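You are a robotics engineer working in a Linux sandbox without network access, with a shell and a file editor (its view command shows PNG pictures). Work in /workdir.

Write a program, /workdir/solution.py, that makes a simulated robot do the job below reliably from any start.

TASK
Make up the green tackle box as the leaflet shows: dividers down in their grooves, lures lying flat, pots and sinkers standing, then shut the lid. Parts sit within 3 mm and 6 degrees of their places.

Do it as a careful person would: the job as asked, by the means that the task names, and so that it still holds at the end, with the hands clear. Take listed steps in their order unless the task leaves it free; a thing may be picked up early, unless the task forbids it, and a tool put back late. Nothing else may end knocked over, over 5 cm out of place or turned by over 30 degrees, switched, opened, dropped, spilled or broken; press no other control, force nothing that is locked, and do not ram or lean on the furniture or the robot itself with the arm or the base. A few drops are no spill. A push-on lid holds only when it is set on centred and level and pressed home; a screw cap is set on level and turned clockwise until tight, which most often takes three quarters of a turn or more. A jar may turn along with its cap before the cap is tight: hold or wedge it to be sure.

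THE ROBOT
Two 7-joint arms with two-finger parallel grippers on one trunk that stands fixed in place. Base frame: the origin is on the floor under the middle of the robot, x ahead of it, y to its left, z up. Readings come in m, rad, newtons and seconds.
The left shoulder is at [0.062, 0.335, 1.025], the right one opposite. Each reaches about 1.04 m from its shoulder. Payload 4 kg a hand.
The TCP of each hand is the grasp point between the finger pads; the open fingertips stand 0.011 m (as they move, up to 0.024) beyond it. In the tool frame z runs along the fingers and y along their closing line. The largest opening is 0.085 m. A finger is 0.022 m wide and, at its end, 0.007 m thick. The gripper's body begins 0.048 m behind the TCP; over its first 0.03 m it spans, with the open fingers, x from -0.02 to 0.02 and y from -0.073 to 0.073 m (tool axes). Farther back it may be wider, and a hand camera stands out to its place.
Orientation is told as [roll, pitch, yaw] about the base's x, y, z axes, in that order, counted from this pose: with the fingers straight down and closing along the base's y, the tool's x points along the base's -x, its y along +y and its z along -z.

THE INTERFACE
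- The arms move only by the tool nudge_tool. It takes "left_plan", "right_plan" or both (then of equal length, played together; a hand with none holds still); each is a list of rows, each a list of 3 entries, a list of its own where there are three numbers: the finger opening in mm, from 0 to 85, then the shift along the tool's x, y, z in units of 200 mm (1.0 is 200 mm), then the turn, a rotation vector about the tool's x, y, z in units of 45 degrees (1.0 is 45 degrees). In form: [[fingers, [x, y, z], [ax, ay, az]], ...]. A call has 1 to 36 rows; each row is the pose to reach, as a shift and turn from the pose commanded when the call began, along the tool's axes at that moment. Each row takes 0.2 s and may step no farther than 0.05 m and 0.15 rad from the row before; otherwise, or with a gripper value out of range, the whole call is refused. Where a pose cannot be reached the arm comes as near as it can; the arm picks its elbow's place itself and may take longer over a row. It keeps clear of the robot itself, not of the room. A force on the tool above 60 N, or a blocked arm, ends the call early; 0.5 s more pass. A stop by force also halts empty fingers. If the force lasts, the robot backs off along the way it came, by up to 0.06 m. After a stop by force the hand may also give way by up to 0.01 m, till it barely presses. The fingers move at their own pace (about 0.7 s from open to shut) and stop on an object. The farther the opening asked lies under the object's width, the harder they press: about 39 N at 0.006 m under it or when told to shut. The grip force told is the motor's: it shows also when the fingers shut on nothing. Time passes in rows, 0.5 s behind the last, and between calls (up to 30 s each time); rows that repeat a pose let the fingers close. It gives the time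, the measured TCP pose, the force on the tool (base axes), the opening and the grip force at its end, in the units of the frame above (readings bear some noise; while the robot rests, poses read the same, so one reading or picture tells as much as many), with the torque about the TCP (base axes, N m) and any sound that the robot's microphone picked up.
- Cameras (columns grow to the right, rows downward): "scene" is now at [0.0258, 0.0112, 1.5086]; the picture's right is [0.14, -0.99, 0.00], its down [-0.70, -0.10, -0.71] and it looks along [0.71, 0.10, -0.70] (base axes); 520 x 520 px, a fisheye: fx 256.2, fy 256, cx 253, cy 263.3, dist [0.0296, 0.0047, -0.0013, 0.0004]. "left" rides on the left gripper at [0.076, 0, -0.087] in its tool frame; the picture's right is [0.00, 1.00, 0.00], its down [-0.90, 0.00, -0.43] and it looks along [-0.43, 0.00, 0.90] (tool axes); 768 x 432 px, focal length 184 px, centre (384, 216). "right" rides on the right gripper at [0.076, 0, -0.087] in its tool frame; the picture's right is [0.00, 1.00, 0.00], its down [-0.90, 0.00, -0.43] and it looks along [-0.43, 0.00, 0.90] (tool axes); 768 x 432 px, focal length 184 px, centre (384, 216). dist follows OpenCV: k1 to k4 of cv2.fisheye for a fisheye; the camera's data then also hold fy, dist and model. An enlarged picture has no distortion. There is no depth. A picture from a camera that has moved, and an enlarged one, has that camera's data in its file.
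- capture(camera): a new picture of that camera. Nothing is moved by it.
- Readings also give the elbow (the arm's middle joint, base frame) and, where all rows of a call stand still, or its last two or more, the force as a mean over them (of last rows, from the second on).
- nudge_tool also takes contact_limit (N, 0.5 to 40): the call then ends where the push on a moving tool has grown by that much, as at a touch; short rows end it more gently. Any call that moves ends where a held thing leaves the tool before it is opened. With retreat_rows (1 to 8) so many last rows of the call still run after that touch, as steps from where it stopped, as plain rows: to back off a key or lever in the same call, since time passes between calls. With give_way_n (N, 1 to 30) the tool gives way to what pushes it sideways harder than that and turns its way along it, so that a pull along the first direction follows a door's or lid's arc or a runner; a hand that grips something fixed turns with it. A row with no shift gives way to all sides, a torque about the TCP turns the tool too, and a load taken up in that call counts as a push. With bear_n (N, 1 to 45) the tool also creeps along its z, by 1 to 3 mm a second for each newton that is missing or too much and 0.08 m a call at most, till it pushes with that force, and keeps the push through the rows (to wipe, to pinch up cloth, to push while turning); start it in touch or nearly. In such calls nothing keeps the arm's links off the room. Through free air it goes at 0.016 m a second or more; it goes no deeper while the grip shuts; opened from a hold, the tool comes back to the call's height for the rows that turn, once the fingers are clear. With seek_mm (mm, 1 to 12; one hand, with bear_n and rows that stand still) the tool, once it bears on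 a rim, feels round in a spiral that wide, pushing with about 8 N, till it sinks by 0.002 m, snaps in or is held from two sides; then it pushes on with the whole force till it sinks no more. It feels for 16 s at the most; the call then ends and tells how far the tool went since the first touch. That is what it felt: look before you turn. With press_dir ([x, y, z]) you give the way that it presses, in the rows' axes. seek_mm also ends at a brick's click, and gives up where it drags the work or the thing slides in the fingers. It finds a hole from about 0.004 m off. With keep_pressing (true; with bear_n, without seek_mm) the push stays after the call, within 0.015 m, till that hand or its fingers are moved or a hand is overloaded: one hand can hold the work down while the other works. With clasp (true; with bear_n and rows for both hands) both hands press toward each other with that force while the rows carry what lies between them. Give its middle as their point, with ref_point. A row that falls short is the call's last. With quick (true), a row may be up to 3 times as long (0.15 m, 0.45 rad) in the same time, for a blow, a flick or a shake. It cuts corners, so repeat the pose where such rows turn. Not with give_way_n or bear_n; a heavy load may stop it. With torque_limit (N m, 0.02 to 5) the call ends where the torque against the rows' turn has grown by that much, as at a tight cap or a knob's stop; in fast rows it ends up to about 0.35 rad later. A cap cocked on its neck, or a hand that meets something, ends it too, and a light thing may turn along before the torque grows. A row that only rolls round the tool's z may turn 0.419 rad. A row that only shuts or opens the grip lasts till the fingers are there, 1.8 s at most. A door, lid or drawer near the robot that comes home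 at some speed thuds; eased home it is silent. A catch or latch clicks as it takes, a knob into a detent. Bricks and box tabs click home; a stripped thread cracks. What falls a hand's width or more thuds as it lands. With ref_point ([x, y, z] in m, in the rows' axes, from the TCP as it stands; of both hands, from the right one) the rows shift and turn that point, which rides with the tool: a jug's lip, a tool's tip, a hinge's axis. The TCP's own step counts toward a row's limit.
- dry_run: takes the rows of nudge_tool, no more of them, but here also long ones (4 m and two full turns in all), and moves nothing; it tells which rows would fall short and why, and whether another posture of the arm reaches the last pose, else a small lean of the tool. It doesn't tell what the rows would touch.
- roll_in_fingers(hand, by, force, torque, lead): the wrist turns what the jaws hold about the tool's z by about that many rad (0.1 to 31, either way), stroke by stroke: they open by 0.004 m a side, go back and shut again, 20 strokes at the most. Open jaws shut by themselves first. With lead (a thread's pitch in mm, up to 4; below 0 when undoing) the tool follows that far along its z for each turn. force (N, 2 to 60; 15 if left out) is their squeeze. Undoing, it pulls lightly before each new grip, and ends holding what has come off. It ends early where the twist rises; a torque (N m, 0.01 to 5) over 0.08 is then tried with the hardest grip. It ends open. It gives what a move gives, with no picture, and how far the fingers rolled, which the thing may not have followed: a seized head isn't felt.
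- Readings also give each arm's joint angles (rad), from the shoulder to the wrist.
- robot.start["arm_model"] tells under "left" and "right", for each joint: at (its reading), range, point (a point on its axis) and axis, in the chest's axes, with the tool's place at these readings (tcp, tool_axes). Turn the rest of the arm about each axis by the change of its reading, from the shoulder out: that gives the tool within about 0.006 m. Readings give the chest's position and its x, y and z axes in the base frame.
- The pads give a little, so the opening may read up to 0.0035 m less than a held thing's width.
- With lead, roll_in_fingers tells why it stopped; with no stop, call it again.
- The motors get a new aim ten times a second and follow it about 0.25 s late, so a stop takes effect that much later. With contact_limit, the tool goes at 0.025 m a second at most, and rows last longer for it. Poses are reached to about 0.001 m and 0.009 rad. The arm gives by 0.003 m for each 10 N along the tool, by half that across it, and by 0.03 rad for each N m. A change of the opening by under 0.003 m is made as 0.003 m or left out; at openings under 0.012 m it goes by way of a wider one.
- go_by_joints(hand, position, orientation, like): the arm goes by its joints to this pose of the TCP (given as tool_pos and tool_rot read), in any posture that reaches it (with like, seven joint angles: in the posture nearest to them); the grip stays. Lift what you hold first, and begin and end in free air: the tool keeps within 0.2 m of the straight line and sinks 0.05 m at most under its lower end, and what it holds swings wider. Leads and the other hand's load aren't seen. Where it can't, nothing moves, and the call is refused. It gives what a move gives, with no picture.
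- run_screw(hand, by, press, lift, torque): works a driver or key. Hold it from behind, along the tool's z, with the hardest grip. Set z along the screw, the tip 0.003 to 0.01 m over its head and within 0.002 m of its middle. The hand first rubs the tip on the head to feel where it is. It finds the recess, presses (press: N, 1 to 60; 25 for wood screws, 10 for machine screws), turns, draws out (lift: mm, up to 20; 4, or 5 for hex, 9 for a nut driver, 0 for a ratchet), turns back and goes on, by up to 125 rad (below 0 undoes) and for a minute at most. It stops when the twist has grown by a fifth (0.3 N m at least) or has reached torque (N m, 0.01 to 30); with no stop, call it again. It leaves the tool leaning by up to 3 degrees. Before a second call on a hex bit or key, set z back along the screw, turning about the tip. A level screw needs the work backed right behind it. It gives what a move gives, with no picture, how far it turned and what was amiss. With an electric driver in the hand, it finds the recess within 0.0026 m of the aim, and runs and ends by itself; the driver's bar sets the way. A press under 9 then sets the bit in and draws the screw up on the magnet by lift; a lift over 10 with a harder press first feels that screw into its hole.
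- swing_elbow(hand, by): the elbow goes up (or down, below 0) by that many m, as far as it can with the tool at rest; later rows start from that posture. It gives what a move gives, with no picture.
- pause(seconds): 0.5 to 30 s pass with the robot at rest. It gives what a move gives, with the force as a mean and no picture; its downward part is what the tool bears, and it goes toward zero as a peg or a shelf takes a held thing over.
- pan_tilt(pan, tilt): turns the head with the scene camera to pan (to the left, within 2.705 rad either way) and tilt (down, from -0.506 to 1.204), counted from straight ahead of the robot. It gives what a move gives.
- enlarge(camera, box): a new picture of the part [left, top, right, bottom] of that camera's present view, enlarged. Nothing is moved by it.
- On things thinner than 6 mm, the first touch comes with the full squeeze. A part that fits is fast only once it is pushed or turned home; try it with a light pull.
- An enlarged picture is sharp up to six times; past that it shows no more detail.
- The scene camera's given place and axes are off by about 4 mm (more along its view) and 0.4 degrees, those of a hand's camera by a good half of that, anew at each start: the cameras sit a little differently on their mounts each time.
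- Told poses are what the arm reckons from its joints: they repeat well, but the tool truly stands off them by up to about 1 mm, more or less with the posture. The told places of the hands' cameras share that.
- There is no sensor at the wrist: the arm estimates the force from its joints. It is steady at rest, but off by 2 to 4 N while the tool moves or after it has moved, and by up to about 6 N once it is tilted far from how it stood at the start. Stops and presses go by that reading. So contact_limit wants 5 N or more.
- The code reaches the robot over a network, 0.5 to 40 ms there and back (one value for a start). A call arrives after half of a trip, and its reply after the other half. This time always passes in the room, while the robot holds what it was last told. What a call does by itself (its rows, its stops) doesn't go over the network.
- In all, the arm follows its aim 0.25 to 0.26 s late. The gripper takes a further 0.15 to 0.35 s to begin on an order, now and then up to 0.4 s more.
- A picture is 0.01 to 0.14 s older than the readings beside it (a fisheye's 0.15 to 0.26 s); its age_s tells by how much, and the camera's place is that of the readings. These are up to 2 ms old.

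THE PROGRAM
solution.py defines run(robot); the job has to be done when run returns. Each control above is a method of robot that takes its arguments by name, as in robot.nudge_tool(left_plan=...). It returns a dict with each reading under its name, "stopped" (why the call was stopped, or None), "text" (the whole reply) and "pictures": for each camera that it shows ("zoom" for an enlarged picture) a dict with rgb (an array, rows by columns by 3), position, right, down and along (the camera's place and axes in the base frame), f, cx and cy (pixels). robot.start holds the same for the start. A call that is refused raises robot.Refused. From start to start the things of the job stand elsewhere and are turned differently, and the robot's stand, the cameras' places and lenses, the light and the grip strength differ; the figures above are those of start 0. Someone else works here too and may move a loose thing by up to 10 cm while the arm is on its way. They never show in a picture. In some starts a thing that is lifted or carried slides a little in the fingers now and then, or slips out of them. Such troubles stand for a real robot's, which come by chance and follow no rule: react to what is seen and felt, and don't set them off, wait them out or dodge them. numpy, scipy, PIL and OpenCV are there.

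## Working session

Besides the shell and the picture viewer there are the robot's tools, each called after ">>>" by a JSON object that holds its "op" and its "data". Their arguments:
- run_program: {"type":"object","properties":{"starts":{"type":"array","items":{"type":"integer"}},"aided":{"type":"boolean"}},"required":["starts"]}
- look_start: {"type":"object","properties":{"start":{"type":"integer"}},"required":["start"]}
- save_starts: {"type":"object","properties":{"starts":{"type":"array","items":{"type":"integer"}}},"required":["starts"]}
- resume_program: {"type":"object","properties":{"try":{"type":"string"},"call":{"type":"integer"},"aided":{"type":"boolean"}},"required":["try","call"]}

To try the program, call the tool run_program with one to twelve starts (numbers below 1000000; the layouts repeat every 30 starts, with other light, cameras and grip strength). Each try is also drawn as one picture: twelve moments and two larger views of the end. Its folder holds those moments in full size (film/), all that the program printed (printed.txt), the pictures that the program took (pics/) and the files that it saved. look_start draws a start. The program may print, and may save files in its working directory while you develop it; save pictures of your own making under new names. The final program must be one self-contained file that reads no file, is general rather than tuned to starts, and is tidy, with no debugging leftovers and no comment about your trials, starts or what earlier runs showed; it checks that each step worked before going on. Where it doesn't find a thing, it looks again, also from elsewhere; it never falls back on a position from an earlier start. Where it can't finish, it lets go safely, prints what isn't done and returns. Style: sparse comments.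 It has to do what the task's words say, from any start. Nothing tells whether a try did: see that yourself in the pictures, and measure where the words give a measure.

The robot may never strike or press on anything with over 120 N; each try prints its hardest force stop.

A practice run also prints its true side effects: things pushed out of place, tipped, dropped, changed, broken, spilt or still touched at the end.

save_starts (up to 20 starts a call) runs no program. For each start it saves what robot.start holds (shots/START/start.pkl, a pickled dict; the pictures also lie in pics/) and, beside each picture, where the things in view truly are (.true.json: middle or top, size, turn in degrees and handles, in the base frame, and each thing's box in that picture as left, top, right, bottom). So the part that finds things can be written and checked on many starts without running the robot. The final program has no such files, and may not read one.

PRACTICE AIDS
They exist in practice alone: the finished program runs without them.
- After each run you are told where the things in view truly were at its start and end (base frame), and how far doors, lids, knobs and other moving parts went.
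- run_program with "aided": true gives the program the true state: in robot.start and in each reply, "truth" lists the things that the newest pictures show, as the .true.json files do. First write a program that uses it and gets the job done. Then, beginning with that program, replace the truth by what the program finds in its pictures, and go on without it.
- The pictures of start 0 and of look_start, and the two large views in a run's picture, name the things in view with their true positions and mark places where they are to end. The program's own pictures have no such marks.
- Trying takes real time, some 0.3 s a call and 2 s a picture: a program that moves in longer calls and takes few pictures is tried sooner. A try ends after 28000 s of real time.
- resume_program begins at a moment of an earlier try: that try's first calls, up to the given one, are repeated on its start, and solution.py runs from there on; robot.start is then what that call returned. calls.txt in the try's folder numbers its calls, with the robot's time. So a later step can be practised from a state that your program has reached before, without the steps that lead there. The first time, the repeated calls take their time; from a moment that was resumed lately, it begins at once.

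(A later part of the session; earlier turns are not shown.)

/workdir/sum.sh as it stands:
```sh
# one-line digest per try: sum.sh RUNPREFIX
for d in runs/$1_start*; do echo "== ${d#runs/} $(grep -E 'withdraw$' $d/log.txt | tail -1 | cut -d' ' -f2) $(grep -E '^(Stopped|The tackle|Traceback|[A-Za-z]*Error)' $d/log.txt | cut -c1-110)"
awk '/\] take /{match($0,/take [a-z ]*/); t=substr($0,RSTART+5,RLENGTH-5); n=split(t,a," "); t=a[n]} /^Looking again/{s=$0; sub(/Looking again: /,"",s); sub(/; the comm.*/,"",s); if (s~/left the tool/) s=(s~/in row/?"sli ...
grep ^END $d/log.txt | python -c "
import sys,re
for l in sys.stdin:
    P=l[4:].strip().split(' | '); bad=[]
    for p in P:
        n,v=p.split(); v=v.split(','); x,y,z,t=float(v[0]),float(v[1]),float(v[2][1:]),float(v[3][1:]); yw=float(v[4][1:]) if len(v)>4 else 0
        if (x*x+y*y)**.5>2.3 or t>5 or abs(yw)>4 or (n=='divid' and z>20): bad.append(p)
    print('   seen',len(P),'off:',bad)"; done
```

>>> {"op": "run_program", "data": {"starts": [211,242,229,234,235,237,246,221,222,223], "aided": true}}

```text
start 211: the program ran to its end; ended at 2439 s after 1140 calls; force stops 0; side effects: none; picture: runs/064_start211/film.png
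truly, at the start (base frame, m): green tackle box middle [0.587, 0.086, 0.757], turned -86.0 degrees; box divider middle [0.401, 0.455, 0.761], turned -73.0 degrees; box divider middle [0.411, 0.422, 0.761], turned -73.0 degrees; box divider middle [0.421, 0.39, 0.761], turned -73.0 degrees; box divider middle [0.432, 0.357, 0.761], turned -73.0 degrees; box divider middle [0.442, 0.325, 0.761], turned -73.0 degrees; box divider middle [0.452, 0.293, 0.761], turned -73.0 degrees; green minnow lure middle [0.439, 0.173, 0.748], turned 144.0 degrees; white popper lure middle [0.625, 0.279, 0.748], turned 89.0 degrees; orange crank lure middle [0.605, 0.481, 0.748], turned 121.0 degrees; yellow shot pot middle [0.764, -0.03, 0.753], turned 116.0 degrees; blue swivel pot middle [0.626, -0.321, 0.753], turned 155.0 degrees; red bead pot middle [0.698, 0.079, 0.753], turned -2.0 degrees; bell sinker middle [0.445, 0.09, 0.753], turned -84.0 degrees; bell sinker middle [0.627, -0.261, 0.753], turned -31.0 degrees; bell sinker middle [0.626, -0.074, 0.753], turned -127.0 degrees
truly, at the end (base frame, m): green tackle box middle [0.586, 0.087, 0.757], turned -87.0 degrees; box divider middle [0.555, 0.133, 0.759], turned -87.0 degrees; box divider middle [0.446, 0.12, 0.755], turned -30.0 degrees; box divider middle [0.552, 0.181, 0.759], turned -87.0 degrees; box divider middle [0.62, -0.008, 0.759], turned 93.0 degrees; box divider middle [0.656, -0.159, 0.755], turned 120.0 degrees; box divider middle [0.508, -0.16, 0.755], turned 30.0 degrees; green minnow lure middle [0.616, 0.16, 0.752], turned 83.0 degrees; white popper lure middle [0.558, 0.012, 0.752], turned 91.0 degrees; orange crank lure middle [0.555, 0.097, 0.752], turned 90.0 degrees; yellow shot pot middle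 [0.623, 0.086, 0.757], turned 94.0 degrees; blue swivel pot middle [0.446, 0.0, 0.753], turned 136.0 degrees; red bead pot middle [0.555, 0.158, 0.757], turned 156.0 degrees; bell sinker middle [0.448, -0.08, 0.753], turned -12.0 degrees; bell sinker middle [0.629, -0.022, 0.757], turned 63.0 degrees; bell sinker middle [0.553, 0.197, 0.757], turned -144.0 degrees

start 242: the program ran to its end; ended at 1443 s after 935 calls; force stops 0; side effects: none; picture: runs/064_start242/film.png
truly, at the start (base frame, m): green tackle box middle [0.656, 0.034, 0.757], turned 32.0 degrees; box divider middle [0.463, 0.284, 0.761], turned -88.0 degrees; box divider middle [0.464, 0.25, 0.761], turned -88.0 degrees; box divider middle [0.465, 0.216, 0.761], turned -88.0 degrees; box divider middle [0.466, 0.182, 0.761], turned -88.0 degrees; box divider middle [0.468, 0.148, 0.761], turned -88.0 degrees; box divider middle [0.469, 0.114, 0.761], turned -88.0 degrees; green minnow lure middle [0.581, 0.288, 0.748], turned -71.0 degrees; white popper lure middle [0.668, 0.397, 0.748], turned -79.0 degrees; orange crank lure middle [0.514, 0.378, 0.748], turned 11.0 degrees; yellow shot pot middle [0.729, -0.177, 0.753], turned -101.0 degrees; blue swivel pot middle [0.599, -0.145, 0.753], turned -121.0 degrees; red bead pot middle [0.738, -0.372, 0.753], turned 35.0 degrees; bell sinker middle [0.536, -0.194, 0.753], turned -71.0 degrees; bell sinker middle [0.492, -0.187, 0.753], turned -102.0 degrees; bell sinker middle [0.765, -0.326, 0.753], turned 90.0 degrees
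truly, at the end (base frame, m): green tackle box middle [0.613, 0.034, 0.757], turned 32.0 degrees; box divider middle [0.679, 0.11, 0.759], turned -148.0 degrees; box divider middle [0.659, 0.097, 0.759], turned -148.0 degrees; box divider middle [0.577, 0.047, 0.759], turned -148.0 degrees; box divider middle [0.547, -0.042, 0.759], turned 32.0 degrees; box divider middle [0.649, 0.022, 0.759], turned -149.0 degrees; box divider middle [0.588, -0.016, 0.759], turned 32.0 degrees; green minnow lure middle [0.536, 0.022, 0.752], turned -147.0 degrees; white popper lure middle [0.689, 0.048, 0.752], turned -148.0 degrees; orange crank lure middle [0.619, 0.004, 0.752], turned 31.0 degrees; yellow shot pot middle [0.597, 0.06, 0.757], turned -38.0 degrees; blue swivel pot middle [0.639, 0.085, 0.757], turned -71.0 degrees; red bead pot middle [0.567, -0.028, 0.757], turned -16.0 degrees; bell sinker middle [0.689, 0.119, 0.757], turned -24.0 degrees; bell sinker middle [0.534, -0.046, 0.757], turned 107.0 degrees; bell sinker middle [0.669, 0.103, 0.757], turned -160.0 degrees

start 229: the program ran to its end; ended at 1531 s after 1239 calls; force stops 0; side effects: none; picture: runs/064_start229/film.png
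truly, at the start (base frame, m): green tackle box middle [0.639, -0.026, 0.757], turned 77.0 degrees; box divider middle [0.512, 0.347, 0.761], turned -83.0 degrees; box divider middle [0.516, 0.313, 0.761], turned -83.0 degrees; box divider middle [0.52, 0.28, 0.761], turned -83.0 degrees; box divider middle [0.524, 0.246, 0.761], turned -83.0 degrees; box divider middle [0.528, 0.212, 0.761], turned -83.0 degrees; box divider middle [0.532, 0.178, 0.761], turned -83.0 degrees; green minnow lure middle [0.482, -0.006, 0.748], turned 177.0 degrees; white popper lure middle [0.822, -0.04, 0.748], turned 83.0 degrees; orange crank lure middle [0.705, 0.222, 0.748], turned 59.0 degrees; yellow shot pot middle [0.462, -0.141, 0.753], turned -125.0 degrees; blue swivel pot middle [0.797, -0.158, 0.753], turned -156.0 degrees; red bead pot middle [0.522, -0.297, 0.753], turned -31.0 degrees; bell sinker middle [0.63, -0.284, 0.753], turned 152.0 degrees; bell sinker middle [0.746, -0.365, 0.753], turned 77.0 degrees; bell sinker middle [0.452, -0.058, 0.753], turned -75.0 degrees
truly, at the end (base frame, m): green tackle box middle [0.661, -0.064, 0.757], turned 77.0 degrees; box divider middle [0.649, 0.013, 0.759], turned -103.0 degrees; box divider middle [0.655, 0.036, 0.759], turned -104.0 degrees; box divider middle [0.679, -0.118, 0.759], turned 77.0 degrees; box divider middle [0.696, -0.048, 0.759], turned -104.0 degrees; box divider middle [0.668, -0.164, 0.759], turned -103.0 degrees; box divider middle [0.627, -0.081, 0.759], turned -104.0 degrees; green minnow lure middle [0.617, -0.126, 0.752], turned 76.0 degrees; white popper lure middle [0.641, 0.319, 0.748], turned -179.0 degrees; orange crank lure middle [0.642, 0.2, 0.748], turned -180.0 degrees;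 yellow shot pot middle [0.462, -0.141, 0.753], turned -125.0 degrees; blue swivel pot middle [0.797, -0.158, 0.753], turned -156.0 degrees; red bead pot middle [0.522, -0.297, 0.753], turned -31.0 degrees; bell sinker middle [0.63, -0.284, 0.753], turned 152.0 degrees; bell sinker middle [0.746, -0.365, 0.753], turned 77.0 degrees; bell sinker middle [0.452, -0.058, 0.753], turned -75.0 degrees

start 234: the program ran to its end; ended at 943 s after 781 calls; force stops 0; side effects: none; picture: runs/064_start234/film.png
truly, at the start (base frame, m): green tackle box middle [0.465, 0.064, 0.757], turned -14.0 degrees; box divider middle [0.404, 0.361, 0.761], turned -92.0 degrees; box divider middle [0.402, 0.327, 0.761], turned -92.0 degrees; box divider middle [0.401, 0.293, 0.761], turned -92.0 degrees; box divider middle [0.399, 0.259, 0.761], turned -92.0 degrees; box divider middle [0.398, 0.225, 0.761], turned -92.0 degrees; box divider middle [0.396, 0.191, 0.761], turned -92.0 degrees; green minnow lure middle [0.625, 0.379, 0.748], turned 178.0 degrees; white popper lure middle [0.453, 0.435, 0.748], turned 37.0 degrees; orange crank lure middle [0.634, 0.306, 0.748], turned 96.0 degrees; yellow shot pot middle [0.402, -0.4, 0.753], turned -173.0 degrees; blue swivel pot middle [0.456, -0.059, 0.753], turned -114.0 degrees; red bead pot middle [0.56, -0.122, 0.753], turned -127.0 degrees; bell sinker middle [0.403, -0.289, 0.753], turned -37.0 degrees; bell sinker middle [0.611, -0.212, 0.753], turned -157.0 degrees; bell sinker middle [0.691, -0.197, 0.753], turned -127.0 degrees
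truly, at the end (base frame, m): green tackle box middle [0.516, 0.046, 0.757], turned -10.0 degrees; box divider middle [0.497, 0.08, 0.759], turned 170.0 degrees; box divider middle [0.615, 0.057, 0.759], turned 170.0 degrees; box divider middle [0.592, 0.063, 0.759], turned 170.0 degrees; box divider middle [0.416, 0.033, 0.759], turned 170.0 degrees; box divider middle [0.463, 0.025, 0.759], turned -10.0 degrees; box divider middle [0.534, 0.013, 0.759], turned -11.0 degrees; green minnow lure middle [0.451, 0.087, 0.752], turned 168.0 degrees; white popper lure middle [0.583, 0.004, 0.752], turned 166.0 degrees; orange crank lure middle [0.499, 0.018, 0.752], turned 171.0 degrees; yellow shot pot middle [0.52, 0.075, 0.757], turned -143.0 degrees; blue swivel pot middle [0.569, 0.066, 0.757], turned -153.0 degrees; red bead pot middle [0.44, 0.029, 0.757], turned -124.0 degrees; bell sinker middle [0.403, 0.036, 0.757], turned -112.0 degrees; bell sinker middle [0.603, 0.06, 0.757], turned -180.0 degrees; bell sinker middle [0.628, 0.056, 0.757], turned -64.0 degrees

start 235: the program ran to its end; ended at 1110 s after 916 calls; force stops 0; side effects: none; picture: runs/064_start235/film.png
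truly, at the start (base frame, m): green tackle box middle [0.363, 0.109, 0.757], turned -16.0 degrees; box divider middle [0.343, 0.431, 0.761], turned -105.0 degrees; box divider middle [0.334, 0.399, 0.761], turned -105.0 degrees; box divider middle [0.325, 0.366, 0.761], turned -105.0 degrees; box divider middle [0.316, 0.333, 0.761], turned -105.0 degrees; box divider middle [0.307, 0.3, 0.761], turned -105.0 degrees; box divider middle [0.299, 0.267, 0.761], turned -105.0 degrees; green minnow lure middle [0.475, 0.294, 0.748], turned -111.0 degrees; white popper lure middle [0.554, 0.139, 0.748], turned -101.0 degrees; orange crank lure middle [0.55, 0.296, 0.748], turned 48.0 degrees; yellow shot pot middle [0.439, -0.054, 0.753], turned -139.0 degrees; blue swivel pot middle [0.533, -0.001, 0.753], turned -140.0 degrees; red bead pot middle [0.323, -0.264, 0.753], turned -132.0 degrees; bell sinker middle [0.313, -0.025, 0.753], turned -118.0 degrees; bell sinker middle [0.428, -0.272, 0.753], turned 0.0 degrees; bell sinker middle [0.444, -0.108, 0.753], turned -91.0 degrees
truly, at the end (base frame, m): green tackle box middle [0.386, 0.07, 0.757], turned -15.0 degrees; box divider middle [0.371, 0.105, 0.759], turned 164.0 degrees; box divider middle [0.463, 0.08, 0.759], turned 164.0 degrees; box divider middle [0.487, 0.073, 0.759], turned 165.0 degrees; box divider middle [0.286, 0.067, 0.759], turned 165.0 degrees; box divider middle [0.401, 0.036, 0.759], turned -16.0 degrees; box divider middle [0.332, 0.055, 0.759], turned -15.0 degrees; green minnow lure middle [0.325, 0.118, 0.752], turned 164.0 degrees; white popper lure middle [0.448, 0.022, 0.752], turned -16.0 degrees; orange crank lure middle [0.367, 0.045, 0.752], turned -15.0 degrees; yellow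 shot pot middle [0.394, 0.098, 0.757], turned 171.0 degrees; blue swivel pot middle [0.44, 0.086, 0.757], turned -168.0 degrees; red bead pot middle [0.308, 0.061, 0.757], turned -179.0 degrees; bell sinker middle [0.274, 0.071, 0.757], turned -77.0 degrees; bell sinker middle [0.498, 0.068, 0.757], turned 64.0 degrees; bell sinker middle [0.476, 0.077, 0.757], turned 129.0 degrees

start 237: the program ran to its end; ended at 1980 s after 1311 calls; force stops 0; side effects: none; picture: runs/064_start237/film.png
truly, at the start (base frame, m): green tackle box middle [0.539, 0.079, 0.757], turned 90.0 degrees; box divider middle [0.474, 0.428, 0.761], turned -95.0 degrees; box divider middle [0.47, 0.394, 0.761], turned -95.0 degrees; box divider middle [0.467, 0.36, 0.761], turned -95.0 degrees; box divider middle [0.464, 0.326, 0.761], turned -95.0 degrees; box divider middle [0.461, 0.293, 0.761], turned -95.0 degrees; box divider middle [0.457, 0.259, 0.761], turned -95.0 degrees; green minnow lure middle [0.642, 0.335, 0.748], turned 76.0 degrees; white popper lure middle [0.673, 0.125, 0.748], turned -165.0 degrees; orange crank lure middle [0.678, 0.218, 0.748], turned -42.0 degrees; yellow shot pot middle [0.559, -0.211, 0.753], turned -140.0 degrees; blue swivel pot middle [0.419, 0.113, 0.753], turned -109.0 degrees; red bead pot middle [0.681, -0.167, 0.753], turned 123.0 degrees; bell sinker middle [0.519, -0.15, 0.753], turned 143.0 degrees; bell sinker middle [0.62, -0.231, 0.753], turned -11.0 degrees; bell sinker middle [0.628, -0.384, 0.753], turned 131.0 degrees
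truly, at the end (base frame, m): green tackle box middle [0.561, 0.043, 0.757], turned 89.0 degrees; box divider middle [0.532, 0.02, 0.759], turned -91.0 degrees; box divider middle [0.533, 0.139, 0.759], turned -91.0 degrees; box divider middle [0.533, 0.116, 0.759], turned -91.0 degrees; box divider middle [0.59, -0.053, 0.759], turned -91.0 degrees; box divider middle [0.592, 0.067, 0.759], turned -91.0 degrees; box divider middle [0.59, -0.005, 0.759], turned -91.0 degrees; green minnow lure middle [0.532, -0.03, 0.752], turned -91.0 degrees; white popper lure middle [0.592, 0.114, 0.752], turned 90.0 degrees; orange crank lure middle [0.591, 0.03, 0.752], turned -91.0 degrees; yellow shot pot middle [0.532, 0.044, 0.757], turned -103.0 degrees; blue swivel pot middle [0.533, 0.092, 0.757], turned 46.0 degrees; red bead pot middle [0.59, -0.028, 0.757], turned 159.0 degrees; bell sinker middle [0.591, -0.066, 0.757], turned -80.0 degrees; bell sinker middle [0.531, 0.153, 0.757], turned 14.0 degrees; bell sinker middle [0.532, 0.128, 0.757], turned 12.0 degrees

start 246: the program ran to its end; ended at 916 s after 678 calls; force stops 0; side effects: none; picture: runs/064_start246/film.png
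truly, at the start (base frame, m): green tackle box middle [0.444, -0.05, 0.757], turned -174.0 degrees; box divider middle [0.32, 0.363, 0.761], turned -91.0 degrees; box divider middle [0.319, 0.329, 0.761], turned -91.0 degrees; box divider middle [0.319, 0.295, 0.761], turned -91.0 degrees; box divider middle [0.318, 0.261, 0.761], turned -91.0 degrees; box divider middle [0.317, 0.227, 0.761], turned -91.0 degrees; box divider middle [0.317, 0.193, 0.761], turned -91.0 degrees; green minnow lure middle [0.412, 0.143, 0.748], turned -132.0 degrees; white popper lure middle [0.491, 0.332, 0.748], turned 38.0 degrees; orange crank lure middle [0.48, 0.145, 0.748], turned -94.0 degrees; yellow shot pot middle [0.624, -0.162, 0.753], turned 148.0 degrees; blue swivel pot middle [0.258, -0.006, 0.753], turned 141.0 degrees; red bead pot middle [0.369, -0.249, 0.753], turned -30.0 degrees; bell sinker middle [0.557, -0.346, 0.753], turned -21.0 degrees; bell sinker middle [0.335, -0.17, 0.753], turned -174.0 degrees; bell sinker middle [0.491, -0.151, 0.753], turned 30.0 degrees
truly, at the end (base frame, m): green tackle box middle [0.422, -0.012, 0.757], turned -173.0 degrees; box divider middle [0.514, 0.03, 0.759], turned -173.0 degrees; box divider middle [0.395, 0.015, 0.759], turned -172.0 degrees; box divider middle [0.467, 0.024, 0.759], turned -173.0 degrees; box divider middle [0.331, -0.053, 0.759], turned 7.0 degrees; box divider middle [0.355, -0.05, 0.759], turned 7.0 degrees; box divider middle [0.45, -0.039, 0.759], turned 7.0 degrees; green minnow lure middle [0.498, -0.033, 0.752], turned -175.0 degrees; white popper lure middle [0.348, 0.008, 0.752], turned 7.0 degrees; orange crank lure middle [0.431, 0.019, 0.752], turned -173.0 degrees; yellow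 shot pot middle [0.425, -0.041, 0.757], turned 79.0 degrees; blue swivel pot middle [0.378, -0.047, 0.757], turned 173.0 degrees; red bead pot middle [0.491, 0.027, 0.757], turned -12.0 degrees; bell sinker middle [0.343, -0.052, 0.757], turned 179.0 degrees; bell sinker middle [0.527, 0.03, 0.757], turned 83.0 degrees; bell sinker middle [0.319, -0.055, 0.757], turned 107.0 degrees

start 221: the program ran to its end; ended at 935 s after 700 calls; force stops 0; side effects: none; picture: runs/064_start221/film.png
truly, at the start (base frame, m): green tackle box middle [0.609, 0.071, 0.757], turned 128.0 degrees; box divider middle [0.449, 0.44, 0.761], turned -90.0 degrees; box divider middle [0.449, 0.406, 0.761], turned -90.0 degrees; box divider middle [0.449, 0.372, 0.761], turned -90.0 degrees; box divider middle [0.449, 0.338, 0.761], turned -90.0 degrees; box divider middle [0.45, 0.304, 0.761], turned -90.0 degrees; box divider middle [0.45, 0.27, 0.761], turned -90.0 degrees; green minnow lure middle [0.594, 0.454, 0.748], turned 27.0 degrees; white popper lure middle [0.597, 0.287, 0.748], turned 76.0 degrees; orange crank lure middle [0.68, 0.3, 0.748], turned -78.0 degrees; yellow shot pot middle [0.822, -0.015, 0.753], turned 19.0 degrees; blue swivel pot middle [0.439, -0.21, 0.753], turned -48.0 degrees; red bead pot middle [0.427, -0.116, 0.753], turned 6.0 degrees; bell sinker middle [0.568, -0.141, 0.753], turned 139.0 degrees; bell sinker middle [0.688, -0.118, 0.753], turned -101.0 degrees; bell sinker middle [0.452, -0.274, 0.753], turned -142.0 degrees
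truly, at the end (base frame, m): green tackle box middle [0.61, 0.071, 0.757], turned 128.0 degrees; box divider middle [0.601, 0.034, 0.759], turned -53.0 degrees; box divider middle [0.542, 0.11, 0.759], turned -52.0 degrees; box divider middle [0.663, 0.052, 0.759], turned -52.0 degrees; box divider middle [0.692, 0.013, 0.759], turned 127.0 degrees; box divider middle [0.618, 0.109, 0.759], turned -52.0 degrees; box divider middle [0.527, 0.129, 0.759], turned -52.0 degrees; green minnow lure middle [0.631, -0.004, 0.752], turned -52.0 degrees; white popper lure middle [0.59, 0.145, 0.752], turned -56.0 degrees; orange crank lure middle [0.642, 0.08, 0.752], turned -54.0 degrees; yellow shot pot middle [0.586, 0.054, 0.757], turned -81.0 degrees; blue swivel pot middle [0.557, 0.092, 0.757], turned -22.0 degrees; red bead pot middle [0.677, 0.033, 0.757], turned 38.0 degrees; bell sinker middle [0.52, 0.139, 0.757], turned -117.0 degrees; bell sinker middle [0.534, 0.119, 0.757], turned -63.0 degrees; bell sinker middle [0.7, 0.004, 0.757], turned -151.0 degrees

start 222: the program ran to its end; ended at 857 s after 609 calls; force stops 0; side effects: none; picture: runs/064_start222/film.png
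truly, at the start (base frame, m): green tackle box middle [0.54, 0.03, 0.757], turned 179.0 degrees; box divider middle [0.512, 0.385, 0.761], turned -96.0 degrees; box divider middle [0.509, 0.351, 0.761], turned -96.0 degrees; box divider middle [0.505, 0.317, 0.761], turned -96.0 degrees; box divider middle [0.501, 0.283, 0.761], turned -96.0 degrees; box divider middle [0.497, 0.25, 0.761], turned -96.0 degrees; box divider middle [0.493, 0.216, 0.761], turned -96.0 degrees; green minnow lure middle [0.706, 0.242, 0.748], turned 138.0 degrees; white popper lure middle [0.603, 0.371, 0.748], turned 130.0 degrees; orange crank lure middle [0.626, 0.268, 0.748], turned -168.0 degrees; yellow shot pot middle [0.711, 0.114, 0.753], turned 154.0 degrees; blue swivel pot middle [0.501, -0.24, 0.753], turned -140.0 degrees; red bead pot middle [0.712, -0.101, 0.753], turned -3.0 degrees; bell sinker middle [0.505, -0.141, 0.753], turned -26.0 degrees; bell sinker middle [0.61, -0.111, 0.753], turned -112.0 degrees; bell sinker middle [0.651, -0.323, 0.753], turned 154.0 degrees
truly, at the end (base frame, m): green tackle box middle [0.54, 0.03, 0.757], turned 180.0 degrees; box divider middle [0.516, 0.059, 0.759], turned -180.0 degrees; box divider middle [0.588, 0.059, 0.759], turned 179.0 degrees; box divider middle [0.443, 0.001, 0.759], turned 0.0 degrees; box divider middle [0.563, 0.0, 0.759], turned 0.0 degrees; box divider middle [0.468, 0.001, 0.759], turned 0.0 degrees; box divider middle [0.636, 0.058, 0.759], turned 180.0 degrees; green minnow lure middle [0.612, 0.0, 0.752], turned 180.0 degrees; white popper lure middle [0.468, 0.06, 0.752], turned -180.0 degrees; orange crank lure middle [0.553, 0.059, 0.752], turned 178.0 degrees; yellow shot pot middle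 [0.539, 0.0, 0.757], turned 138.0 degrees; blue swivel pot middle [0.492, 0.0, 0.757], turned -123.0 degrees; red bead pot middle [0.612, 0.058, 0.757], turned -126.0 degrees; bell sinker middle [0.43, 0.001, 0.757], turned -113.0 degrees; bell sinker middle [0.649, 0.057, 0.757], turned 171.0 degrees; bell sinker middle [0.455, 0.0, 0.757], turned 145.0 degrees

start 223: the program ran to its end; ended at 877 s after 668 calls; force stops 0; side effects: none; picture: runs/064_start223/film.png
truly, at the start (base frame, m): green tackle box middle [0.519, 0.038, 0.757], turned -24.0 degrees; box divider middle [0.419, 0.411, 0.761], turned -83.0 degrees; box divider middle [0.423, 0.377, 0.761], turned -83.0 degrees; box divider middle [0.427, 0.344, 0.761], turned -83.0 degrees; box divider middle [0.431, 0.31, 0.761], turned -83.0 degrees; box divider middle [0.436, 0.276, 0.761], turned -83.0 degrees; box divider middle [0.44, 0.242, 0.761], turned -83.0 degrees; green minnow lure middle [0.698, 0.194, 0.748], turned -3.0 degrees; white popper lure middle [0.612, 0.26, 0.748], turned -179.0 degrees; orange crank lure middle [0.625, 0.422, 0.748], turned 44.0 degrees; yellow shot pot middle [0.688, -0.343, 0.753], turned -124.0 degrees; blue swivel pot middle [0.544, -0.213, 0.753], turned 47.0 degrees; red bead pot middle [0.67, -0.124, 0.753], turned 88.0 degrees; bell sinker middle [0.615, -0.098, 0.753], turned 24.0 degrees; bell sinker middle [0.775, -0.161, 0.753], turned 50.0 degrees; bell sinker middle [0.794, -0.036, 0.753], turned -109.0 degrees
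truly, at the end (base frame, m): green tackle box middle [0.52, 0.035, 0.757], turned -24.0 degrees; box divider middle [0.598, 0.032, 0.759], turned 156.0 degrees; box divider middle [0.421, 0.047, 0.759], turned 156.0 degrees; box divider middle [0.62, 0.023, 0.759], turned 156.0 degrees; box divider middle [0.511, 0.072, 0.759], turned 156.0 degrees; box divider middle [0.464, 0.028, 0.759], turned 156.0 degrees; box divider middle [0.53, -0.001, 0.759], turned -24.0 degrees; green minnow lure middle [0.467, 0.09, 0.752], turned -26.0 degrees; white popper lure middle [0.575, -0.021, 0.752], turned 152.0 degrees; orange crank lure middle [0.498, 0.012, 0.752], turned -22.0 degrees; yellow shot pot middle [0.533, 0.063, 0.757], turned -114.0 degrees; blue swivel pot middle [0.576, 0.042, 0.757], turned 39.0 degrees; red bead pot middle [0.442, 0.038, 0.757], turned 92.0 degrees; bell sinker middle [0.409, 0.053, 0.757], turned 74.0 degrees; bell sinker middle [0.61, 0.028, 0.757], turned 78.0 degrees; bell sinker middle [0.631, 0.018, 0.757], turned 152.0 degrees
```

```bash
cd /workdir && sh sum.sh 064 2>&1 | cut -c1-220 | head -150
```

```text
== 064_start211 2430s] Stopped: dev time limit. Not done: divider, divider, divider, white popper, green minnow, yellow shot pot, blu
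the red bead pot isn't where it was; 

   seen 15 off: ['divid 7,-109,z15,t1', 'divid 153,27,z15,t1', 'divid 146,-121,z15,t0', 'minno 1,4,z12,t3,y-10', 'poppe 1,-3,z12,t25,y-2', 'shot 3,7,z17,t0', 'swive 31,-174,z13,t0', 'sinke 51,-176,z13,t0', 'sinke 2,8,z17
== 064_start221 932s] The tackle box is made up and shut.
slip sinker; the sinker isn't where it was; 

   seen 15 off: []
== 064_start222 855s] The tackle box is made up and shut.
the red bead pot isn't where it was; 

   seen 15 off: []
== 064_start223 875s] The tackle box is made up and shut.

   seen 15 off: []
== 064_start229 1527s] Stopped: too many tries to get at a part. Not done: orange crank, white popper, yellow shot pot, blue swivel p
SWINGSLIP divider; slip divider; something is in the divider's way; 

   seen 15 off: ['poppe 296,137,z8,t3,y-76', 'crank 265,109,z8,t3,y-77', 'shot -121,147,z13,t0', 'swive -108,-183,z13,t0', 'bead -187,111,z13,t0', 'sinke -113,9,z13,t0', 'sinke -165,-122,z13,t0', 'sinke -126,175,z13,t0']
== 064_start234 940s] The tackle box is made up and shut.
the box isn't where it was; 

   seen 15 off: []
== 064_start235 1107s] The tackle box is made up and shut.
no free way for the arm; no free way for the arm; no free way for the arm; no free way for the arm; no free way for the arm; no free way for the arm; 

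   seen 15 off: []
== 064_start237 1977s] The tackle box is made up and shut.
it found no way there; nothing moved; it found no way there; nothing moved; SWINGSLIP sinker; SWINGSLIP sinker; the sinker isn't where it was; slip divider; 

   seen 15 off: []
== 064_start242 1440s] The tackle box is made up and shut.
SWINGSLIP divider; SWINGSLIP sinker; slip sinker; SWINGSLIP sinker; slip sinker; 

   seen 15 off: ['sinke 1,3,z17,t0', 'sinke -1,3,z17,t0']
== 064_start246 913s] The tackle box is made up and shut.
slip sinker; 

   seen 15 off: []
```

```bash
cd /workdir && cat lg.sh; W=170 sh lg.sh 064_start211 | head -220
```

```text
# brief log: lg.sh RUN [from] : drops routine lines
grep -vE "^      (see q0\.[6-9]|roll -?[0-4]\.|stock True missing \[\])|^cal |touch$" runs/$1/log.txt | awk '/^      book/ && !/LOOSE/ {next} {print}' | sed -E 's/@\[[^]]*\]//; s/ +/ /g; s/ p[0-9.]+ w[0-9.]+ o[0-9.]+//' | cut -c1-${W:-170}
[13 20s] survey
[22 25s] prepare
[22 25s] make_room [-0.999 0.053 -0. ] 
[22 25s] fetch red bead pot
[22 25s] make_room [-0.992 0.053 -0.118]
[22 25s] take divider left lean0
 pinch 0.0->2.3 20N [-1. 0. 0.]
[39 74s] put left lean0
[59 98s] take divider left lean0
 pinch 0.0->2.3 20N [-0. 0. 1.]
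[70 118s] put left lean0
[90 142s] take divider left lean0
 pinch 0.0->2.3 20N [-0. 2. 2.]
[101 161s] put left lean0
[122 185s] take divider left lean0
 pinch 0.0->2.3 20N [ 1. -0. 2.]
[133 204s] put left lean0
[151 220s] take divider left lean0
 pinch 0.0->2.3 20N [-1. 0. 1.]
[163 233s] put left p-0.1 w2.5 o9.0 lean0
[183 251s] take divider left lean0
 pinch 0.0->2.3 20N [1. 0. 1.]
[198 266s] put left p-0.1 w2.5 o9.0 lean0
[219 285s] take orange crank left p-0.4 w24 o41 lean0
 pinch 18.5->23.9 18N [ 2. -2. 0.]
[235 306s] put left lean0
[256 324s] take white popper left p-0.4 w22 o39 lean0
 pinch 16.5->22.1 18N [ 0. -1. 1.]
[275 343s] put left lean0
 roll -11.3
 book 7 [ 0.5 -0.9 0. ] -0.1 q0.81 LOOSE
[293 360s] flatten white popper box[ 72. -30. 12.]
 see q0.59 [-0. 0.2] t11
 roll -13.8
 see q0.58 [ 0.1 -0.7] t3
[314 381s] take green minnow left p-0.4 w20 o37 lean0
 pinch 14.5->19.5 18N [-1. 1. 1.]
[325 398s] put left lean0
[340 413s] take yellow shot pot right lean40
 pinch 22.5->27.6 17N [-1. 1. 1.]
[354 434s] put right lean40
[370 450s] take blue swivel pot right p-0.4 w28 o45 lean0
 pinch 22.5->28.1 17N [-0. 1. 1.]
[382 466s] put right lean0
[401 483s] take sinker right lean45
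 pinch 10.8->16.4 17N [-3. 2. 1.]
[413 510s] put right lean45
[431 534s] take sinker right lean45
 pinch 10.8->16.4 16N [-4. 2. -1.]
[445 555s] put right lean45
[462 580s] take sinker right lean45
 pinch 10.8->16.4 17N [2. 4. 4.]
[476 594s] put right lean45
[496 614s] fetch red bead pot
[496 614s] make_room [-0.99 0.064 -0.127]
[496 614s] draw_box [-0.077 0. 0. ]
 pinch 1.5->6.0 26N [0. 0. 0.]
[516 670s] survey
[523 672s] take red bead pot left lean45
 pinch 22.0->27.3 18N [-0. 2. 1.]
[534 702s] put left lean45
[554 731s] take red bead pot right p-0.5 w28 o45 lean0
Looking again: the red bead pot isn't where it was
[562 748s] survey
[569 750s] take red bead pot right p-0.5 w28 o45 lean0
 pinch 22.5->27.6 17N [-1. 0. 2.]
[582 768s] put right lean0
[602 786s] draw_box [ 0.077 -0.001 -0. ]
 pinch 1.5->6.0 25N [1. 1. 2.]
[619 808s] survey
[626 810s] check
[626 810s] inspect
 book 7 [ 1.6 -3. -0. ] 2.5 q0.76 LOOSE
 book 8 [ 1.9 3.7 -0. ] 10.1 q0.73 LOOSE
 book 9 [2.4 7. 0. ] -0.0 q0.77 LOOSE
 book 10 [2.5 5.2 0. ] -0.0 q0.81 LOOSE
 book 12 [ 2.2 4.1 -0. ] 0.0 q0.86 LOOSE
 book 13 [ 2.1 7.1 -0. ] 0.0 q0.86 LOOSE
 book 14 [-3.5 3. -0. ] 0.0 q0.83 LOOSE
[636 834s] clear yellow shot pot box[ 2. 37. 17.]
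 book 9 [2.4 7. 0. ] -0.0 q0.77 LOOSE
[636 834s] take blue swivel pot box[50. 35. 17.] right lean60
 pinch 22.0->27.6 18N [-5. 0. 0.]
[654 877s] put right lean60
[668 892s] inspect
 locate white popper [ 74. -33. 12.] t0 q0.78 err [-2. -1. 0.] t25 5.2s
 locate green minnow [-70. 33. 12.] t0 q0.72 err [-1. -2. -0.] t3 2.6s
 locate yellow shot pot [ 2. 37. 17.] t0 q0.76 err [-1. -0. -0.] t0 4.5s
 locate sinker [86. 34. 15.] t0 q0.86 err [-1. -1. -2.] t0 0.5s
 locate white popper [ 74. -33. 12.] t0 q0.78 err [-2. -1. 0.] t25 4.1s
 locate green minnow [-70. 33. 12.] t0 q0.72 err [-1. -2. -0.] t3 2.8s
 locate yellow shot pot [ 2. 37. 17.] t0 q0.76 err [-1. -0. -0.] t0 4.5s
 locate sinker [111. 37. 15.] t0 q0.84 err [-2. -0. -2.] t0 0.5s
 locate white popper [ 74. -33. 12.] t0 q0.78 err [-2. -1. 0.] t25 3.6s
 locate green minnow [-70. 33. 12.] t0 q0.72 err [-1. -2. -0.] t3 2.5s
 locate yellow shot pot [ 2. 37. 17.] t0 q0.76 err [-1. -0. -0.] t0 4.4s
 locate sinker [-112. -27. 15.] t0 q0.83 err [-1. -0. -2.] t0 0.5s
 locate white popper [ 74. -33. 12.] t0 q0.78 err [-2. -1. 0.] t25 3.6s
 locate green minnow [-70. 33. 12.] t0 q0.72 err [-1. -2. -0.] t3 2.7s
 locate yellow shot pot [ 2. 37. 17.] t0 q0.76 err [-1. -0. -0.] t0 4.2s
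 locate white popper [ 76. -32. 12.] t0 q0.55 err [-1. -3. 0.] t25 3.5s
 like0.66 like0.56 like0.49 like0.68 like0.72 like0.70 like0.44 like0.54 locate green minnow [-70. 33. 12.] t0 q0.72 err [-1. -2. -0.] t3 2.6s
 locate yellow shot pot [ 2. 37. 17.] t0 q0.76 err [-1. -0. -0.] t0 3.9s
 locate green minnow [-70. 33. 12.] t0 q0.72 err [-1. -2. -0.] t3 2.7s
 locate green minnow [-71. 34. 12.] t0 q0.59 err [ 0. -1. -0.] t3 2.3s
 like0.73 like0.74 like0.56 like0.68 like0.70 like0.73 like0.61 like0.65 book 0 [0.3 0.5 0.6] 0.1 q0.88 
 book 12 [2.2 4.2 0. ] 0.0 q0.86 LOOSE
 book 13 [2.1 7.2 0. ] 0.0 q0.84 LOOSE
 book 14 [-3.4 2.9 0. ] 0.0 q0.83 LOOSE
 book 7 [ 3.7 -2.3 0. ] 3.3 q0.55 LOOSE
 book 9 [2.4 7. 0. ] 0.0 q0.76 LOOSE
 book 8 [0.9 4.7 0. ] 9.9 q0.59 LOOSE
[698 1000s] clear yellow shot pot box[ 2. 37. 17.]
 book 9 [2.4 7. 0. ] 0.0 q0.76 LOOSE
[698 1000s] coax yellow shot pot box[ 2. 37. 17.] left lean0 [-0.007 0.002 0. ] 
[710 1054s] inspect
 locate white popper [ 74. -33. 12.] t0 q0.76 err [-2. -1. 0.] t25 5.2s
 locate green minnow [-70. 33. 12.] t0 q0.72 err [-1. -2. -0.] t3 2.5s
 locate yellow shot pot [ 2. 37. 17.] t0 q0.76 err [-1. -0. -0.] t0 4.6s
 locate sinker [86. 34. 15.] t0 q0.86 err [-1. -1. -2.] t0 0.5s
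 locate white popper [ 74. -33. 12.] t0 q0.76 err [-2. -1. 0.] t25 4.0s
 locate green minnow [-70. 33. 12.] t0 q0.72 err [-1. -2. -0.] t3 2.6s
 locate yellow shot pot [ 2. 37. 17.] t0 q0.76 err [-1. -0. -0.] t0 4.5s
 locate sinker [111. 37. 15.] t0 q0.85 err [-1. -1. -2.] t0 0.5s
 locate white popper [ 74. -33. 12.] t0 q0.76 err [-2. -1. 0.] t25 3.6s
 locate green minnow [-70. 33. 12.] t0 q0.72 err [-1. -2. -0.] t3 2.7s
 locate yellow shot pot [ 2. 37. 17.] t0 q0.76 err [-1. -0. -0.] t0 4.5s
 locate sinker [-112. -27. 15.] t0 q0.85 err [-1. -0. -2.] t0 0.5s
 locate white popper [ 74. -33. 12.] t0 q0.76 err [-2. -1. 0.] t25 3.7s
 locate green minnow [-70. 33. 12.] t0 q0.72 err [-1. -2. -0.] t3 2.7s
 locate yellow shot pot [ 2. 37. 17.] t0 q0.76 err [-1. -0. -0.] t0 4.7s
 locate white popper [ 73. -32. 12.] t0 q0.61 err [-1. -0. 0.] t25 2.9s
 like0.61 like0.51 like0.56 like0.70 like0.54 like0.55 like0.71 like0.74 locate green minnow [-70. 33. 12.] t0 q0.72 err [-1. -2. -0.] t3 2.1s
 locate yellow shot pot [ 2. 37. 17.] t0 q0.76 err [-1. -0. -0.] t0 3.9s
 locate green minnow [-70. 33. 12.] t0 q0.72 err [-1. -2. -0.] t3 2.8s
 locate green minnow [-71. 34. 12.] t0 q0.59 err [ 0. -1. -0.] t3 3.8s
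 like0.67 like0.59 like0.71 like0.70 like0.68 like0.62 like0.74 like0.72 book 0 [0.3 0.7 0.5] 0.1 q0.87 
 book 12 [2.3 4. 0. ] 0.0 q0.86 LOOSE
 book 13 [2.3 7.2 0. ] 0.0 q0.85 LOOSE
 book 14 [-3.5 3. 0. ] 0.0 q0.85 LOOSE
 book 7 [ 0.7 -2.7 0. ] 3.9 q0.61 LOOSE
 book 9 [2.4 7. 0. ] -0.0 q0.76 LOOSE
 book 8 [0.6 4.8 0. ] 9.9 q0.59 LOOSE
[738 1156s] clear yellow shot pot box[ 2. 37. 17.]
 book 9 [2.4 7. 0. ] -0.0 q0.76 LOOSE
[738 1156s] take divider box[-24. 29. 19.] left lean12
 pinch 0.0->2.3 20N [-2. -0. 2.]
[755 1209s] put left p-0.4 w2.5 o11.5 lean12
[765 1223s] inspect
 locate white popper [ 74. -33. 12.] t0 q0.78 err [-2. -1. 0.] t25 4.5s
 locate green minnow [-70. 33. 12.] t0 q0.74 err [-1. -2. -0.] t3 2.3s
 locate yellow shot pot [ 2. 37. 17.] t0 q0.76 err [-0. -0. 0.] t0 5.5s
 locate sinker [86. 34. 15.] t0 q0.86 err [-1. -1. -2.] t0 0.5s
 locate white popper [ 74. -33. 12.] t0 q0.78 err [-2. -1. 0.] t25 4.1s
 locate green minnow [-70. 33. 12.] t0 q0.74 err [-1. -2. -0.] t3 2.6s
 locate yellow shot pot [ 2. 37. 17.] t0 q0.76 err [-0. -0. 0.] t0 5.6s
 locate sinker [-112. -27. 15.] t0 q0.85 err [-1. -0. -2.] t0 0.5s
 locate white popper [ 74. -33. 12.] t0 q0.78 err [-2. -1. 0.] t25 4.1s
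 locate green minnow [-70. 33. 12.] t0 q0.74 err [-1. -2. -0.] t3 2.5s
 locate yellow shot pot [ 2. 37. 17.] t0 q0.76 err [-0. -0. 0.] t0 5.6s
 locate sinker [111. 37. 15.] t0 q0.84 err [-2. -1. -2.] t0 0.5s
 locate white popper [ 74. -33. 12.] t0 q0.78 err [-2. -1. 0.] t25 3.6s
 locate green minnow [-70. 33. 12.] t0 q0.74 err [-1. -2. -0.] t3 2.5s
 locate yellow shot pot [ 2. 37. 17.] t0 q0.76 err [-0. -0. 0.] t0 5.6s
 locate white popper [ 75. -32. 12.] t0 q0.57 err [-1. -3. 0.] t25 3.1s
 like0.66 like0.50 like0.58 like0.71 like0.53 like0.44 like0.70 like0.70 locate green minnow [-70. 33. 12.] t0 q0.74 err [-1. -2. -0.] t3 2.2s
 locate yellow shot pot [ 2. 36. 17.] t0 q0.76 err [-1. -0. 0.] t0 5.4s
 locate green minnow [-70. 33. 12.] t0 q0.74 err [-1. -2. -0.] t3 2.7s
 locate green minnow [-71. 34. 12.] t0 q0.59 err [ 0. -1. -0.] t3 2.1s
 like0.74 like0.69 like0.59 like0.64 like0.74 like0.71 like0.61 like0.65 book 1 [ 0.6 -0.2 0.1] 0.0 q0.84 
 book 12 [2.3 4.1 0. ] 0.0 q0.86 LOOSE
 book 14 [-3.5 2.9 0. ] 0.0 q0.85 LOOSE
 book 13 [2.2 7.2 0. ] 0.0 q0.84 LOOSE
 book 7 [ 3.5 -2.5 0. ] 3.3 q0.57 LOOSE
 book 9 [2.3 7. 0. ] -0.0 q0.76 LOOSE
 book 8 [0.5 4.6 0. ] 9.9 q0.59 LOOSE
[793 1329s] clear yellow shot pot box[ 2. 36. 17.]
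 book 9 [2.3 7. 0. ] -0.0 q0.76 LOOSE
[793 1329s] coax yellow shot pot box[ 2. 36. 17.] left lean0 [-0.007 0.002 0. ] 
[807 1379s] inspect
 locate white popper [ 74. -33. 12.] t0 q0.78 err [-2. -1. 0.] t25 4.7s
 locate green minnow [-70. 33. 12.] t0 q0.74 err [-1. -1. -0.] t3 3.4s
 locate yellow shot pot [ 2. 37. 17.] t0 q0.77 err [-0. 0. 0.] t0 5.5s
 locate sinker [86. 34. 15.] t0 q0.87 err [-1. -1. -2.] t0 0.5s
 locate white popper [ 74. -33. 12.] t0 q0.78 err [-2. -1. 0.] t25 4.0s
 locate green minnow [-70. 33. 12.] t0 q0.74 err [-1. -1. -0.] t3 3.4s
 locate yellow shot pot [ 2. 37. 17.] t0 q0.77 err [-0. 0. 0.] t0 5.4s
 locate sinker [111. 37. 15.] t0 q0.86 err [-1. -0. -2.] t0 0.5s
 locate white popper [ 74. -33. 12.] t0 q0.78 err [-2. -1. 0.] t25 3.5s
 locate green minnow [-70. 33. 12.] t0 q0.74 err [-1. -1. -0.] t3 3.5s
 locate yellow shot pot [ 2. 37. 17.] t0 q0.77 err [-0. 0. 0.] t0 5.6s
 locate sinker [-112. -27. 15.] t0 q0.85 err [-1. 0. -2.] t0 0.5s
 locate white popper [ 74. -33. 12.] t0 q0.78 err [-2. -1. 0.] t25 3.4s
 locate green minnow [-70. 33. 12.] t0 q0.74 err [-1. -1. -0.] t3 3.5s
 locate yellow shot pot [ 2. 37. 17.] t0 q0.77 err [-0. 0. 0.] t0 5.6s
 locate white popper [ 73. -32. 12.] t0 q0.62 err [-1. -0. 0.] t25 3.0s
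 like0.65 like0.51 like0.60 like0.76 like0.56 like0.50 like0.75 like0.67 locate green minnow [-70. 33. 12.] t0 q0.74 err [-1. -1. -0.] t3 3.1s
 locate yellow shot pot [ 2. 37. 17.] t0 q0.77 err [-0. 0. 0.] t0 4.5s
 locate green minnow [-70. 33. 12.] t0 q0.74 err [-1. -1. -0.] t3 2.9s
 locate green minnow [-71. 34. 12.] t0 q0.63 err [ 0. -1. -0.] t3 2.5s
 like0.73 like0.59 like0.73 like0.73 like0.71 like0.60 like0.71 like0.74 book 1 [ 0.6 -0.2 0.1] 0.0 q0.82 
 book 12 [2.3 4.1 0. ] 0.0 q0.87 LOOSE
 book 13 [2.2 7.2 0. ] 0.0 q0.86 LOOSE
 book 14 [-3.5 3. 0. ] 0.0 q0.85 LOOSE
 book 7 [ 0.9 -2.7 0. ] 3.5 q0.62 LOOSE
 book 9 [2.3 7.1 0. ] -0.0 q0.77 LOOSE
 book 8 [1. 4.8 0. ] 10.1 q0.63 LOOSE
[835 1485s] clear yellow shot pot box[ 2. 37. 17.]
 book 9 [2.3 7.1 0. ] -0.0 q0.77 LOOSE
[835 1485s] take divider box[72. 30. 19.] right lean12
 pinch 0.0->2.3 20N [-2. 4. 1.]
[847 1527s] put right p-0.4 w2.5 o11.5 lean12
[861 1543s] inspect
 locate white popper [ 74. -33. 12.] t0 q0.76 err [-2. -0. 0.] t25 3.6s
 locate green minnow [-70. 33. 12.] t0 q0.74 err [-1. -1. -0.] t3 2.0s
 locate yellow shot pot [ 2. 37. 17.] t0 q0.77 err [-2. -0. -0.] t0 4.6s
 locate sinker [111. 37. 15.] t0 q0.85 err [-2. -1. -2.] t0 0.4s
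 locate white popper [ 74. -33. 12.] t0 q0.76 err [-2. -0. 0.] t25 3.1s
 locate green minnow [-70. 33. 12.] t0 q0.74 err [-1. -1. -0.] t3 1.8s
 locate yellow shot pot [ 2. 37. 17.] t0 q0.77 err [-2. -0. -0.] t0 4.3s
```

```bash
cd /workdir && sed -n 300,480p src/f_job.py
```

```text
            left = (place - self.tool()[:3, 3]) @ way
            for length, stride in ((min(left, 0.025), 0.008), (left - 0.025, 0.02)):
                if length > MM:
                    self.rig.nudge(self.hand, length * way, stride)

    def pinch(self, T, stance):
        """Goes in from close by and shuts the fingers on what is at T."""
        rig, hand, hold = self.rig, self.hand, stance.hold
        hold.price += 1.5  # stays on a hold that fails
        rig.settle(hand, shifted(T @ hold.tool, 0.3 * stance.lift), 0.6 * MM)
        rig.approach(hand, T @ hold.tool, 0.008)
        rig.settle(hand, T @ hold.tool, 0.5 * MM)
        asked = max(0, hold.width - hold.squeeze)
        if not asked + 0.5 + hold.squeeze / 8 < rig.grip(hand, asked) < hold.width + 4:
            rig.grip(hand, stance.opening)
            raise Trouble("the fingers didn't get the hold they were after")
        hold.price -= 1.5

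    def take(self, thing, stance):
        """Lifts a thing, unless the close look calls for another plan."""
        thing.T, boxed = stance.T, self.world.off_box(thing.place) < 0
        self.enter(stance)
        if self.world.racked(thing):
            self.see_rack()
        elif boxed:
            self.see_box(14 * MM)
        self.note_face(thing, self.see(thing, (8 if thing.sure or self.world.racked(thing) else 22) * MM, 15 * DEG))
        if not self.planner.fits(thing, stance):
            stance.hold.price += 0.3
            return self.count("look", thing.kind, 16)
        self.box_in_doubt |= boxed
        self.rig.approach(self.hand, shifted(thing.T @ stance.hold.tool, 0.35 * stance.lift))
        self.note_face(thing, self.see(thing, 3 * MM, 3 * DEG))
        thing.sure = False
        self.pinch(thing.T, stance)
        self.world.loose.remove(thing)
        self.held, self.hold = Thing(thing.kind, inverse(self.tool()) @ thing.T), stance.hold
        self.grasp, self.held.flipped = self.rig.width(self.hand), thing.flipped
        self.leave()

    def note_face(self, thing, view):
        """Keeps the first pictures of a lure's upper side, to know it by after a fall."""
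        if thing.kind.form == "lure" and thing.fit and len(self.faces.setdefault(thing.kind, [])) < 3 and shows_eye(thing, view):
            self.faces[thing.kind].append(speckles(thing, view, self.world.screens(thing)))

    def count(self, what, which, most):
        self.tries[what, which] += 1
        if self.tries[what, which] > most:
            raise Stuck(f"too many tries to {what}")

    def holding(self):
        return self.held is not None and self.rig.width(self.hand) > self.rig.asked[self.hand] + 0.5 + self.hold.squeeze / 8

    def put(self, stance):
        rig, world, hand, held = self.rig, self.world, self.hand, self.held
        boxed, local = world.off_box(stance.T[:3, 3]) < 0, inverse(world.box) @ stance.T
        drop = boxed * stance.hold.drop

        def goal(above):
            return shifted(world.box @ local if boxed else stance.T, above * Z) @ inverse(held.T)

        self.enter(stance)
        if boxed:
            self.see_box(14 * MM)
            rig.approach(hand, goal(0.037 - drop))
            self.see_box(2 * MM)
            if abs(rig.width(hand) - self.grasp) > 0.9:
                raise Trouble(f"the {held.kind.name} has shifted in the fingers")
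        rig.settle(hand, goal(0.035 - drop if boxed else 0.016))
        touched = rig.slide(hand, goal(-0.5 * MM if boxed else -3 * MM), 0.008, touch=7)
        short = self.tool()[2, 3] - goal(0)[2, 3]
        if touched and boxed and short > (5 if held.kind is SINKER else 20) * MM:
            self.box_in_doubt = True
            raise Trouble(f"something is in the {held.kind.name}'s way")
        self.box_in_doubt |= boxed and short > 2 * MM
        if not self.holding():
            raise Trouble(f"the {held.kind.name} has slipped")
        thing = Thing(held.kind, goal(-drop) @ held.T, sure=not held.flipped)
        self.held = None
        world.loose.append(thing)
        rig.grip(hand, stance.opening)
        self.leave()
        if thing.sure:
            self.verify(thing)

    def carry(self, move):
        self.take(move.thing, move.pick)
        if self.held:
            self.put(move.put)

    def shove(self, thing, stance, way=None):
        """Pinches a thing and slides it along a way on the table or, with none given, to its seat."""
        rig, hand, thing.T = self.rig, stance.hand, stance.T
        self.enter(stance)
        self.see_box(14 * MM) if way is None else self.see(thing, 8 * MM, 15 * DEG)
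        rig.approach(hand, shifted(thing.T @ stance.hold.tool, 0.35 * stance.lift))
        if way is None:
            self.see_box(2 * MM)
        self.see(thing, 4 * MM, 6 * DEG)
        if self.planner.fits(thing, stance):
            self.pinch(thing.T, stance)
            thing.T = self.world.seating(thing)[1] if way is None else shifted(thing.T, way)
            try:
                rig.approach(hand, thing.T @ stance.hold.tool, 3 * MM)
                rig.settle(hand, thing.T @ stance.hold.tool, 0.5 * MM)
            finally:
                rig.grip(hand, stance.opening)
        self.leave()
        self.verify(thing)

    def verify(self, thing):
        """Measures a thing that has just been let go."""
        boxed = self.world.off_box(thing.place) < 0
        if boxed:
            self.see_box(3 * MM)
        (self.see_roll if thing.kind.form == "lure" else self.see)(thing, (6 if boxed else 12) * MM, 12 * DEG)
        self.box_in_doubt |= boxed and thing.kind.round and thing.quality < 0.6
        self.book(thing)

    def set_down(self):
        """Puts the held thing on the table, where it can be taken anew."""
        here, fixed = copy.copy(self.held), self.world.obstacles()
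        here.T = self.tool() @ here.T
        for targets in self.planner.rests(here):
            stance = self.planner.puts(here.kind, self.hold, targets, fixed).get(self.hand)
            if stance:
                return self.put(stance)
        raise Stuck(f"no room to put the {here.kind.name} down")

    def flatten(self, lure):
        """Rolls a lure onto its flat under the shut fingertips, if need be; tells whether it was."""
        rig, height = self.rig, lure.kind.height
        stance = self.planner.touch(lure.T, fingertips((10, 0, height / MM), (180, 150, 210)), 0, lure)
        if stance is None:
            lure.rolled = False
            return False
        hand = stance.hand

        def tips(above):
            return shifted(lure.T @ stance.hold.tool, above * Z)

        def hover():
            if self.world.off_box(lure.place) < 0:
                self.see_box(14 * MM)
            self.see(lure, 14 * MM, 15 * DEG)
            return lure.T

        self.enter(stance)
        before = hover()
        for stroke in range(7):
            rig.approach(hand, tips(14 * MM))
            roll = self.see_roll(lure, 5 * MM, 4 * DEG)
            if not lure.rolled or stroke == 6:
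                break
            rig.settle(hand, tips(8 * MM), 0.6 * MM)
            rig.slide(hand, tips(-5 * MM), 0.003, touch=5)
            rig.nudge(hand, -0.8 * MM * Z)
            gone = 0
            if stroke % 3 == 2 and roll <= -28 * DEG:
                roll = -roll
            for _ in range(3):
                way = np.clip(gone + (roll + DEG) * height, -9 * MM, 9 * MM) - gone
                rig.nudge(hand, way * lure.T[:3, 1], 2 * MM)
                lure.T, gone = shifted(lure.T, way / 2 * lure.T[:3, 1]), gone + way
                roll = self.see_roll(lure, 5 * MM, 4 * DEG)
                if abs(roll + DEG) < 1.2 * DEG or abs(gone) > 8.9 * MM:
                    break
            rig.nudge(hand, 4 * MM * Z, MM)
        lure.rolled = False
        self.leave()
        lure.T = hover() if stroke else before
        return stroke > 0

    def coax(self, thing, stance, way, press):
        """Feels down to a thing or to the floor beside it, and goes along with the fingertips that much deeper."""
        rig, hand, before = self.rig, stance.hand, thing.place
        self.enter(stance)
        if self.world.off_box(before) < 0:
            self.see_box(14 * MM)
        self.see(thing, 5 * MM, 8 * DEG)
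        tips = shifted(stance.T @ stance.hold.tool, thing.place - before)
```

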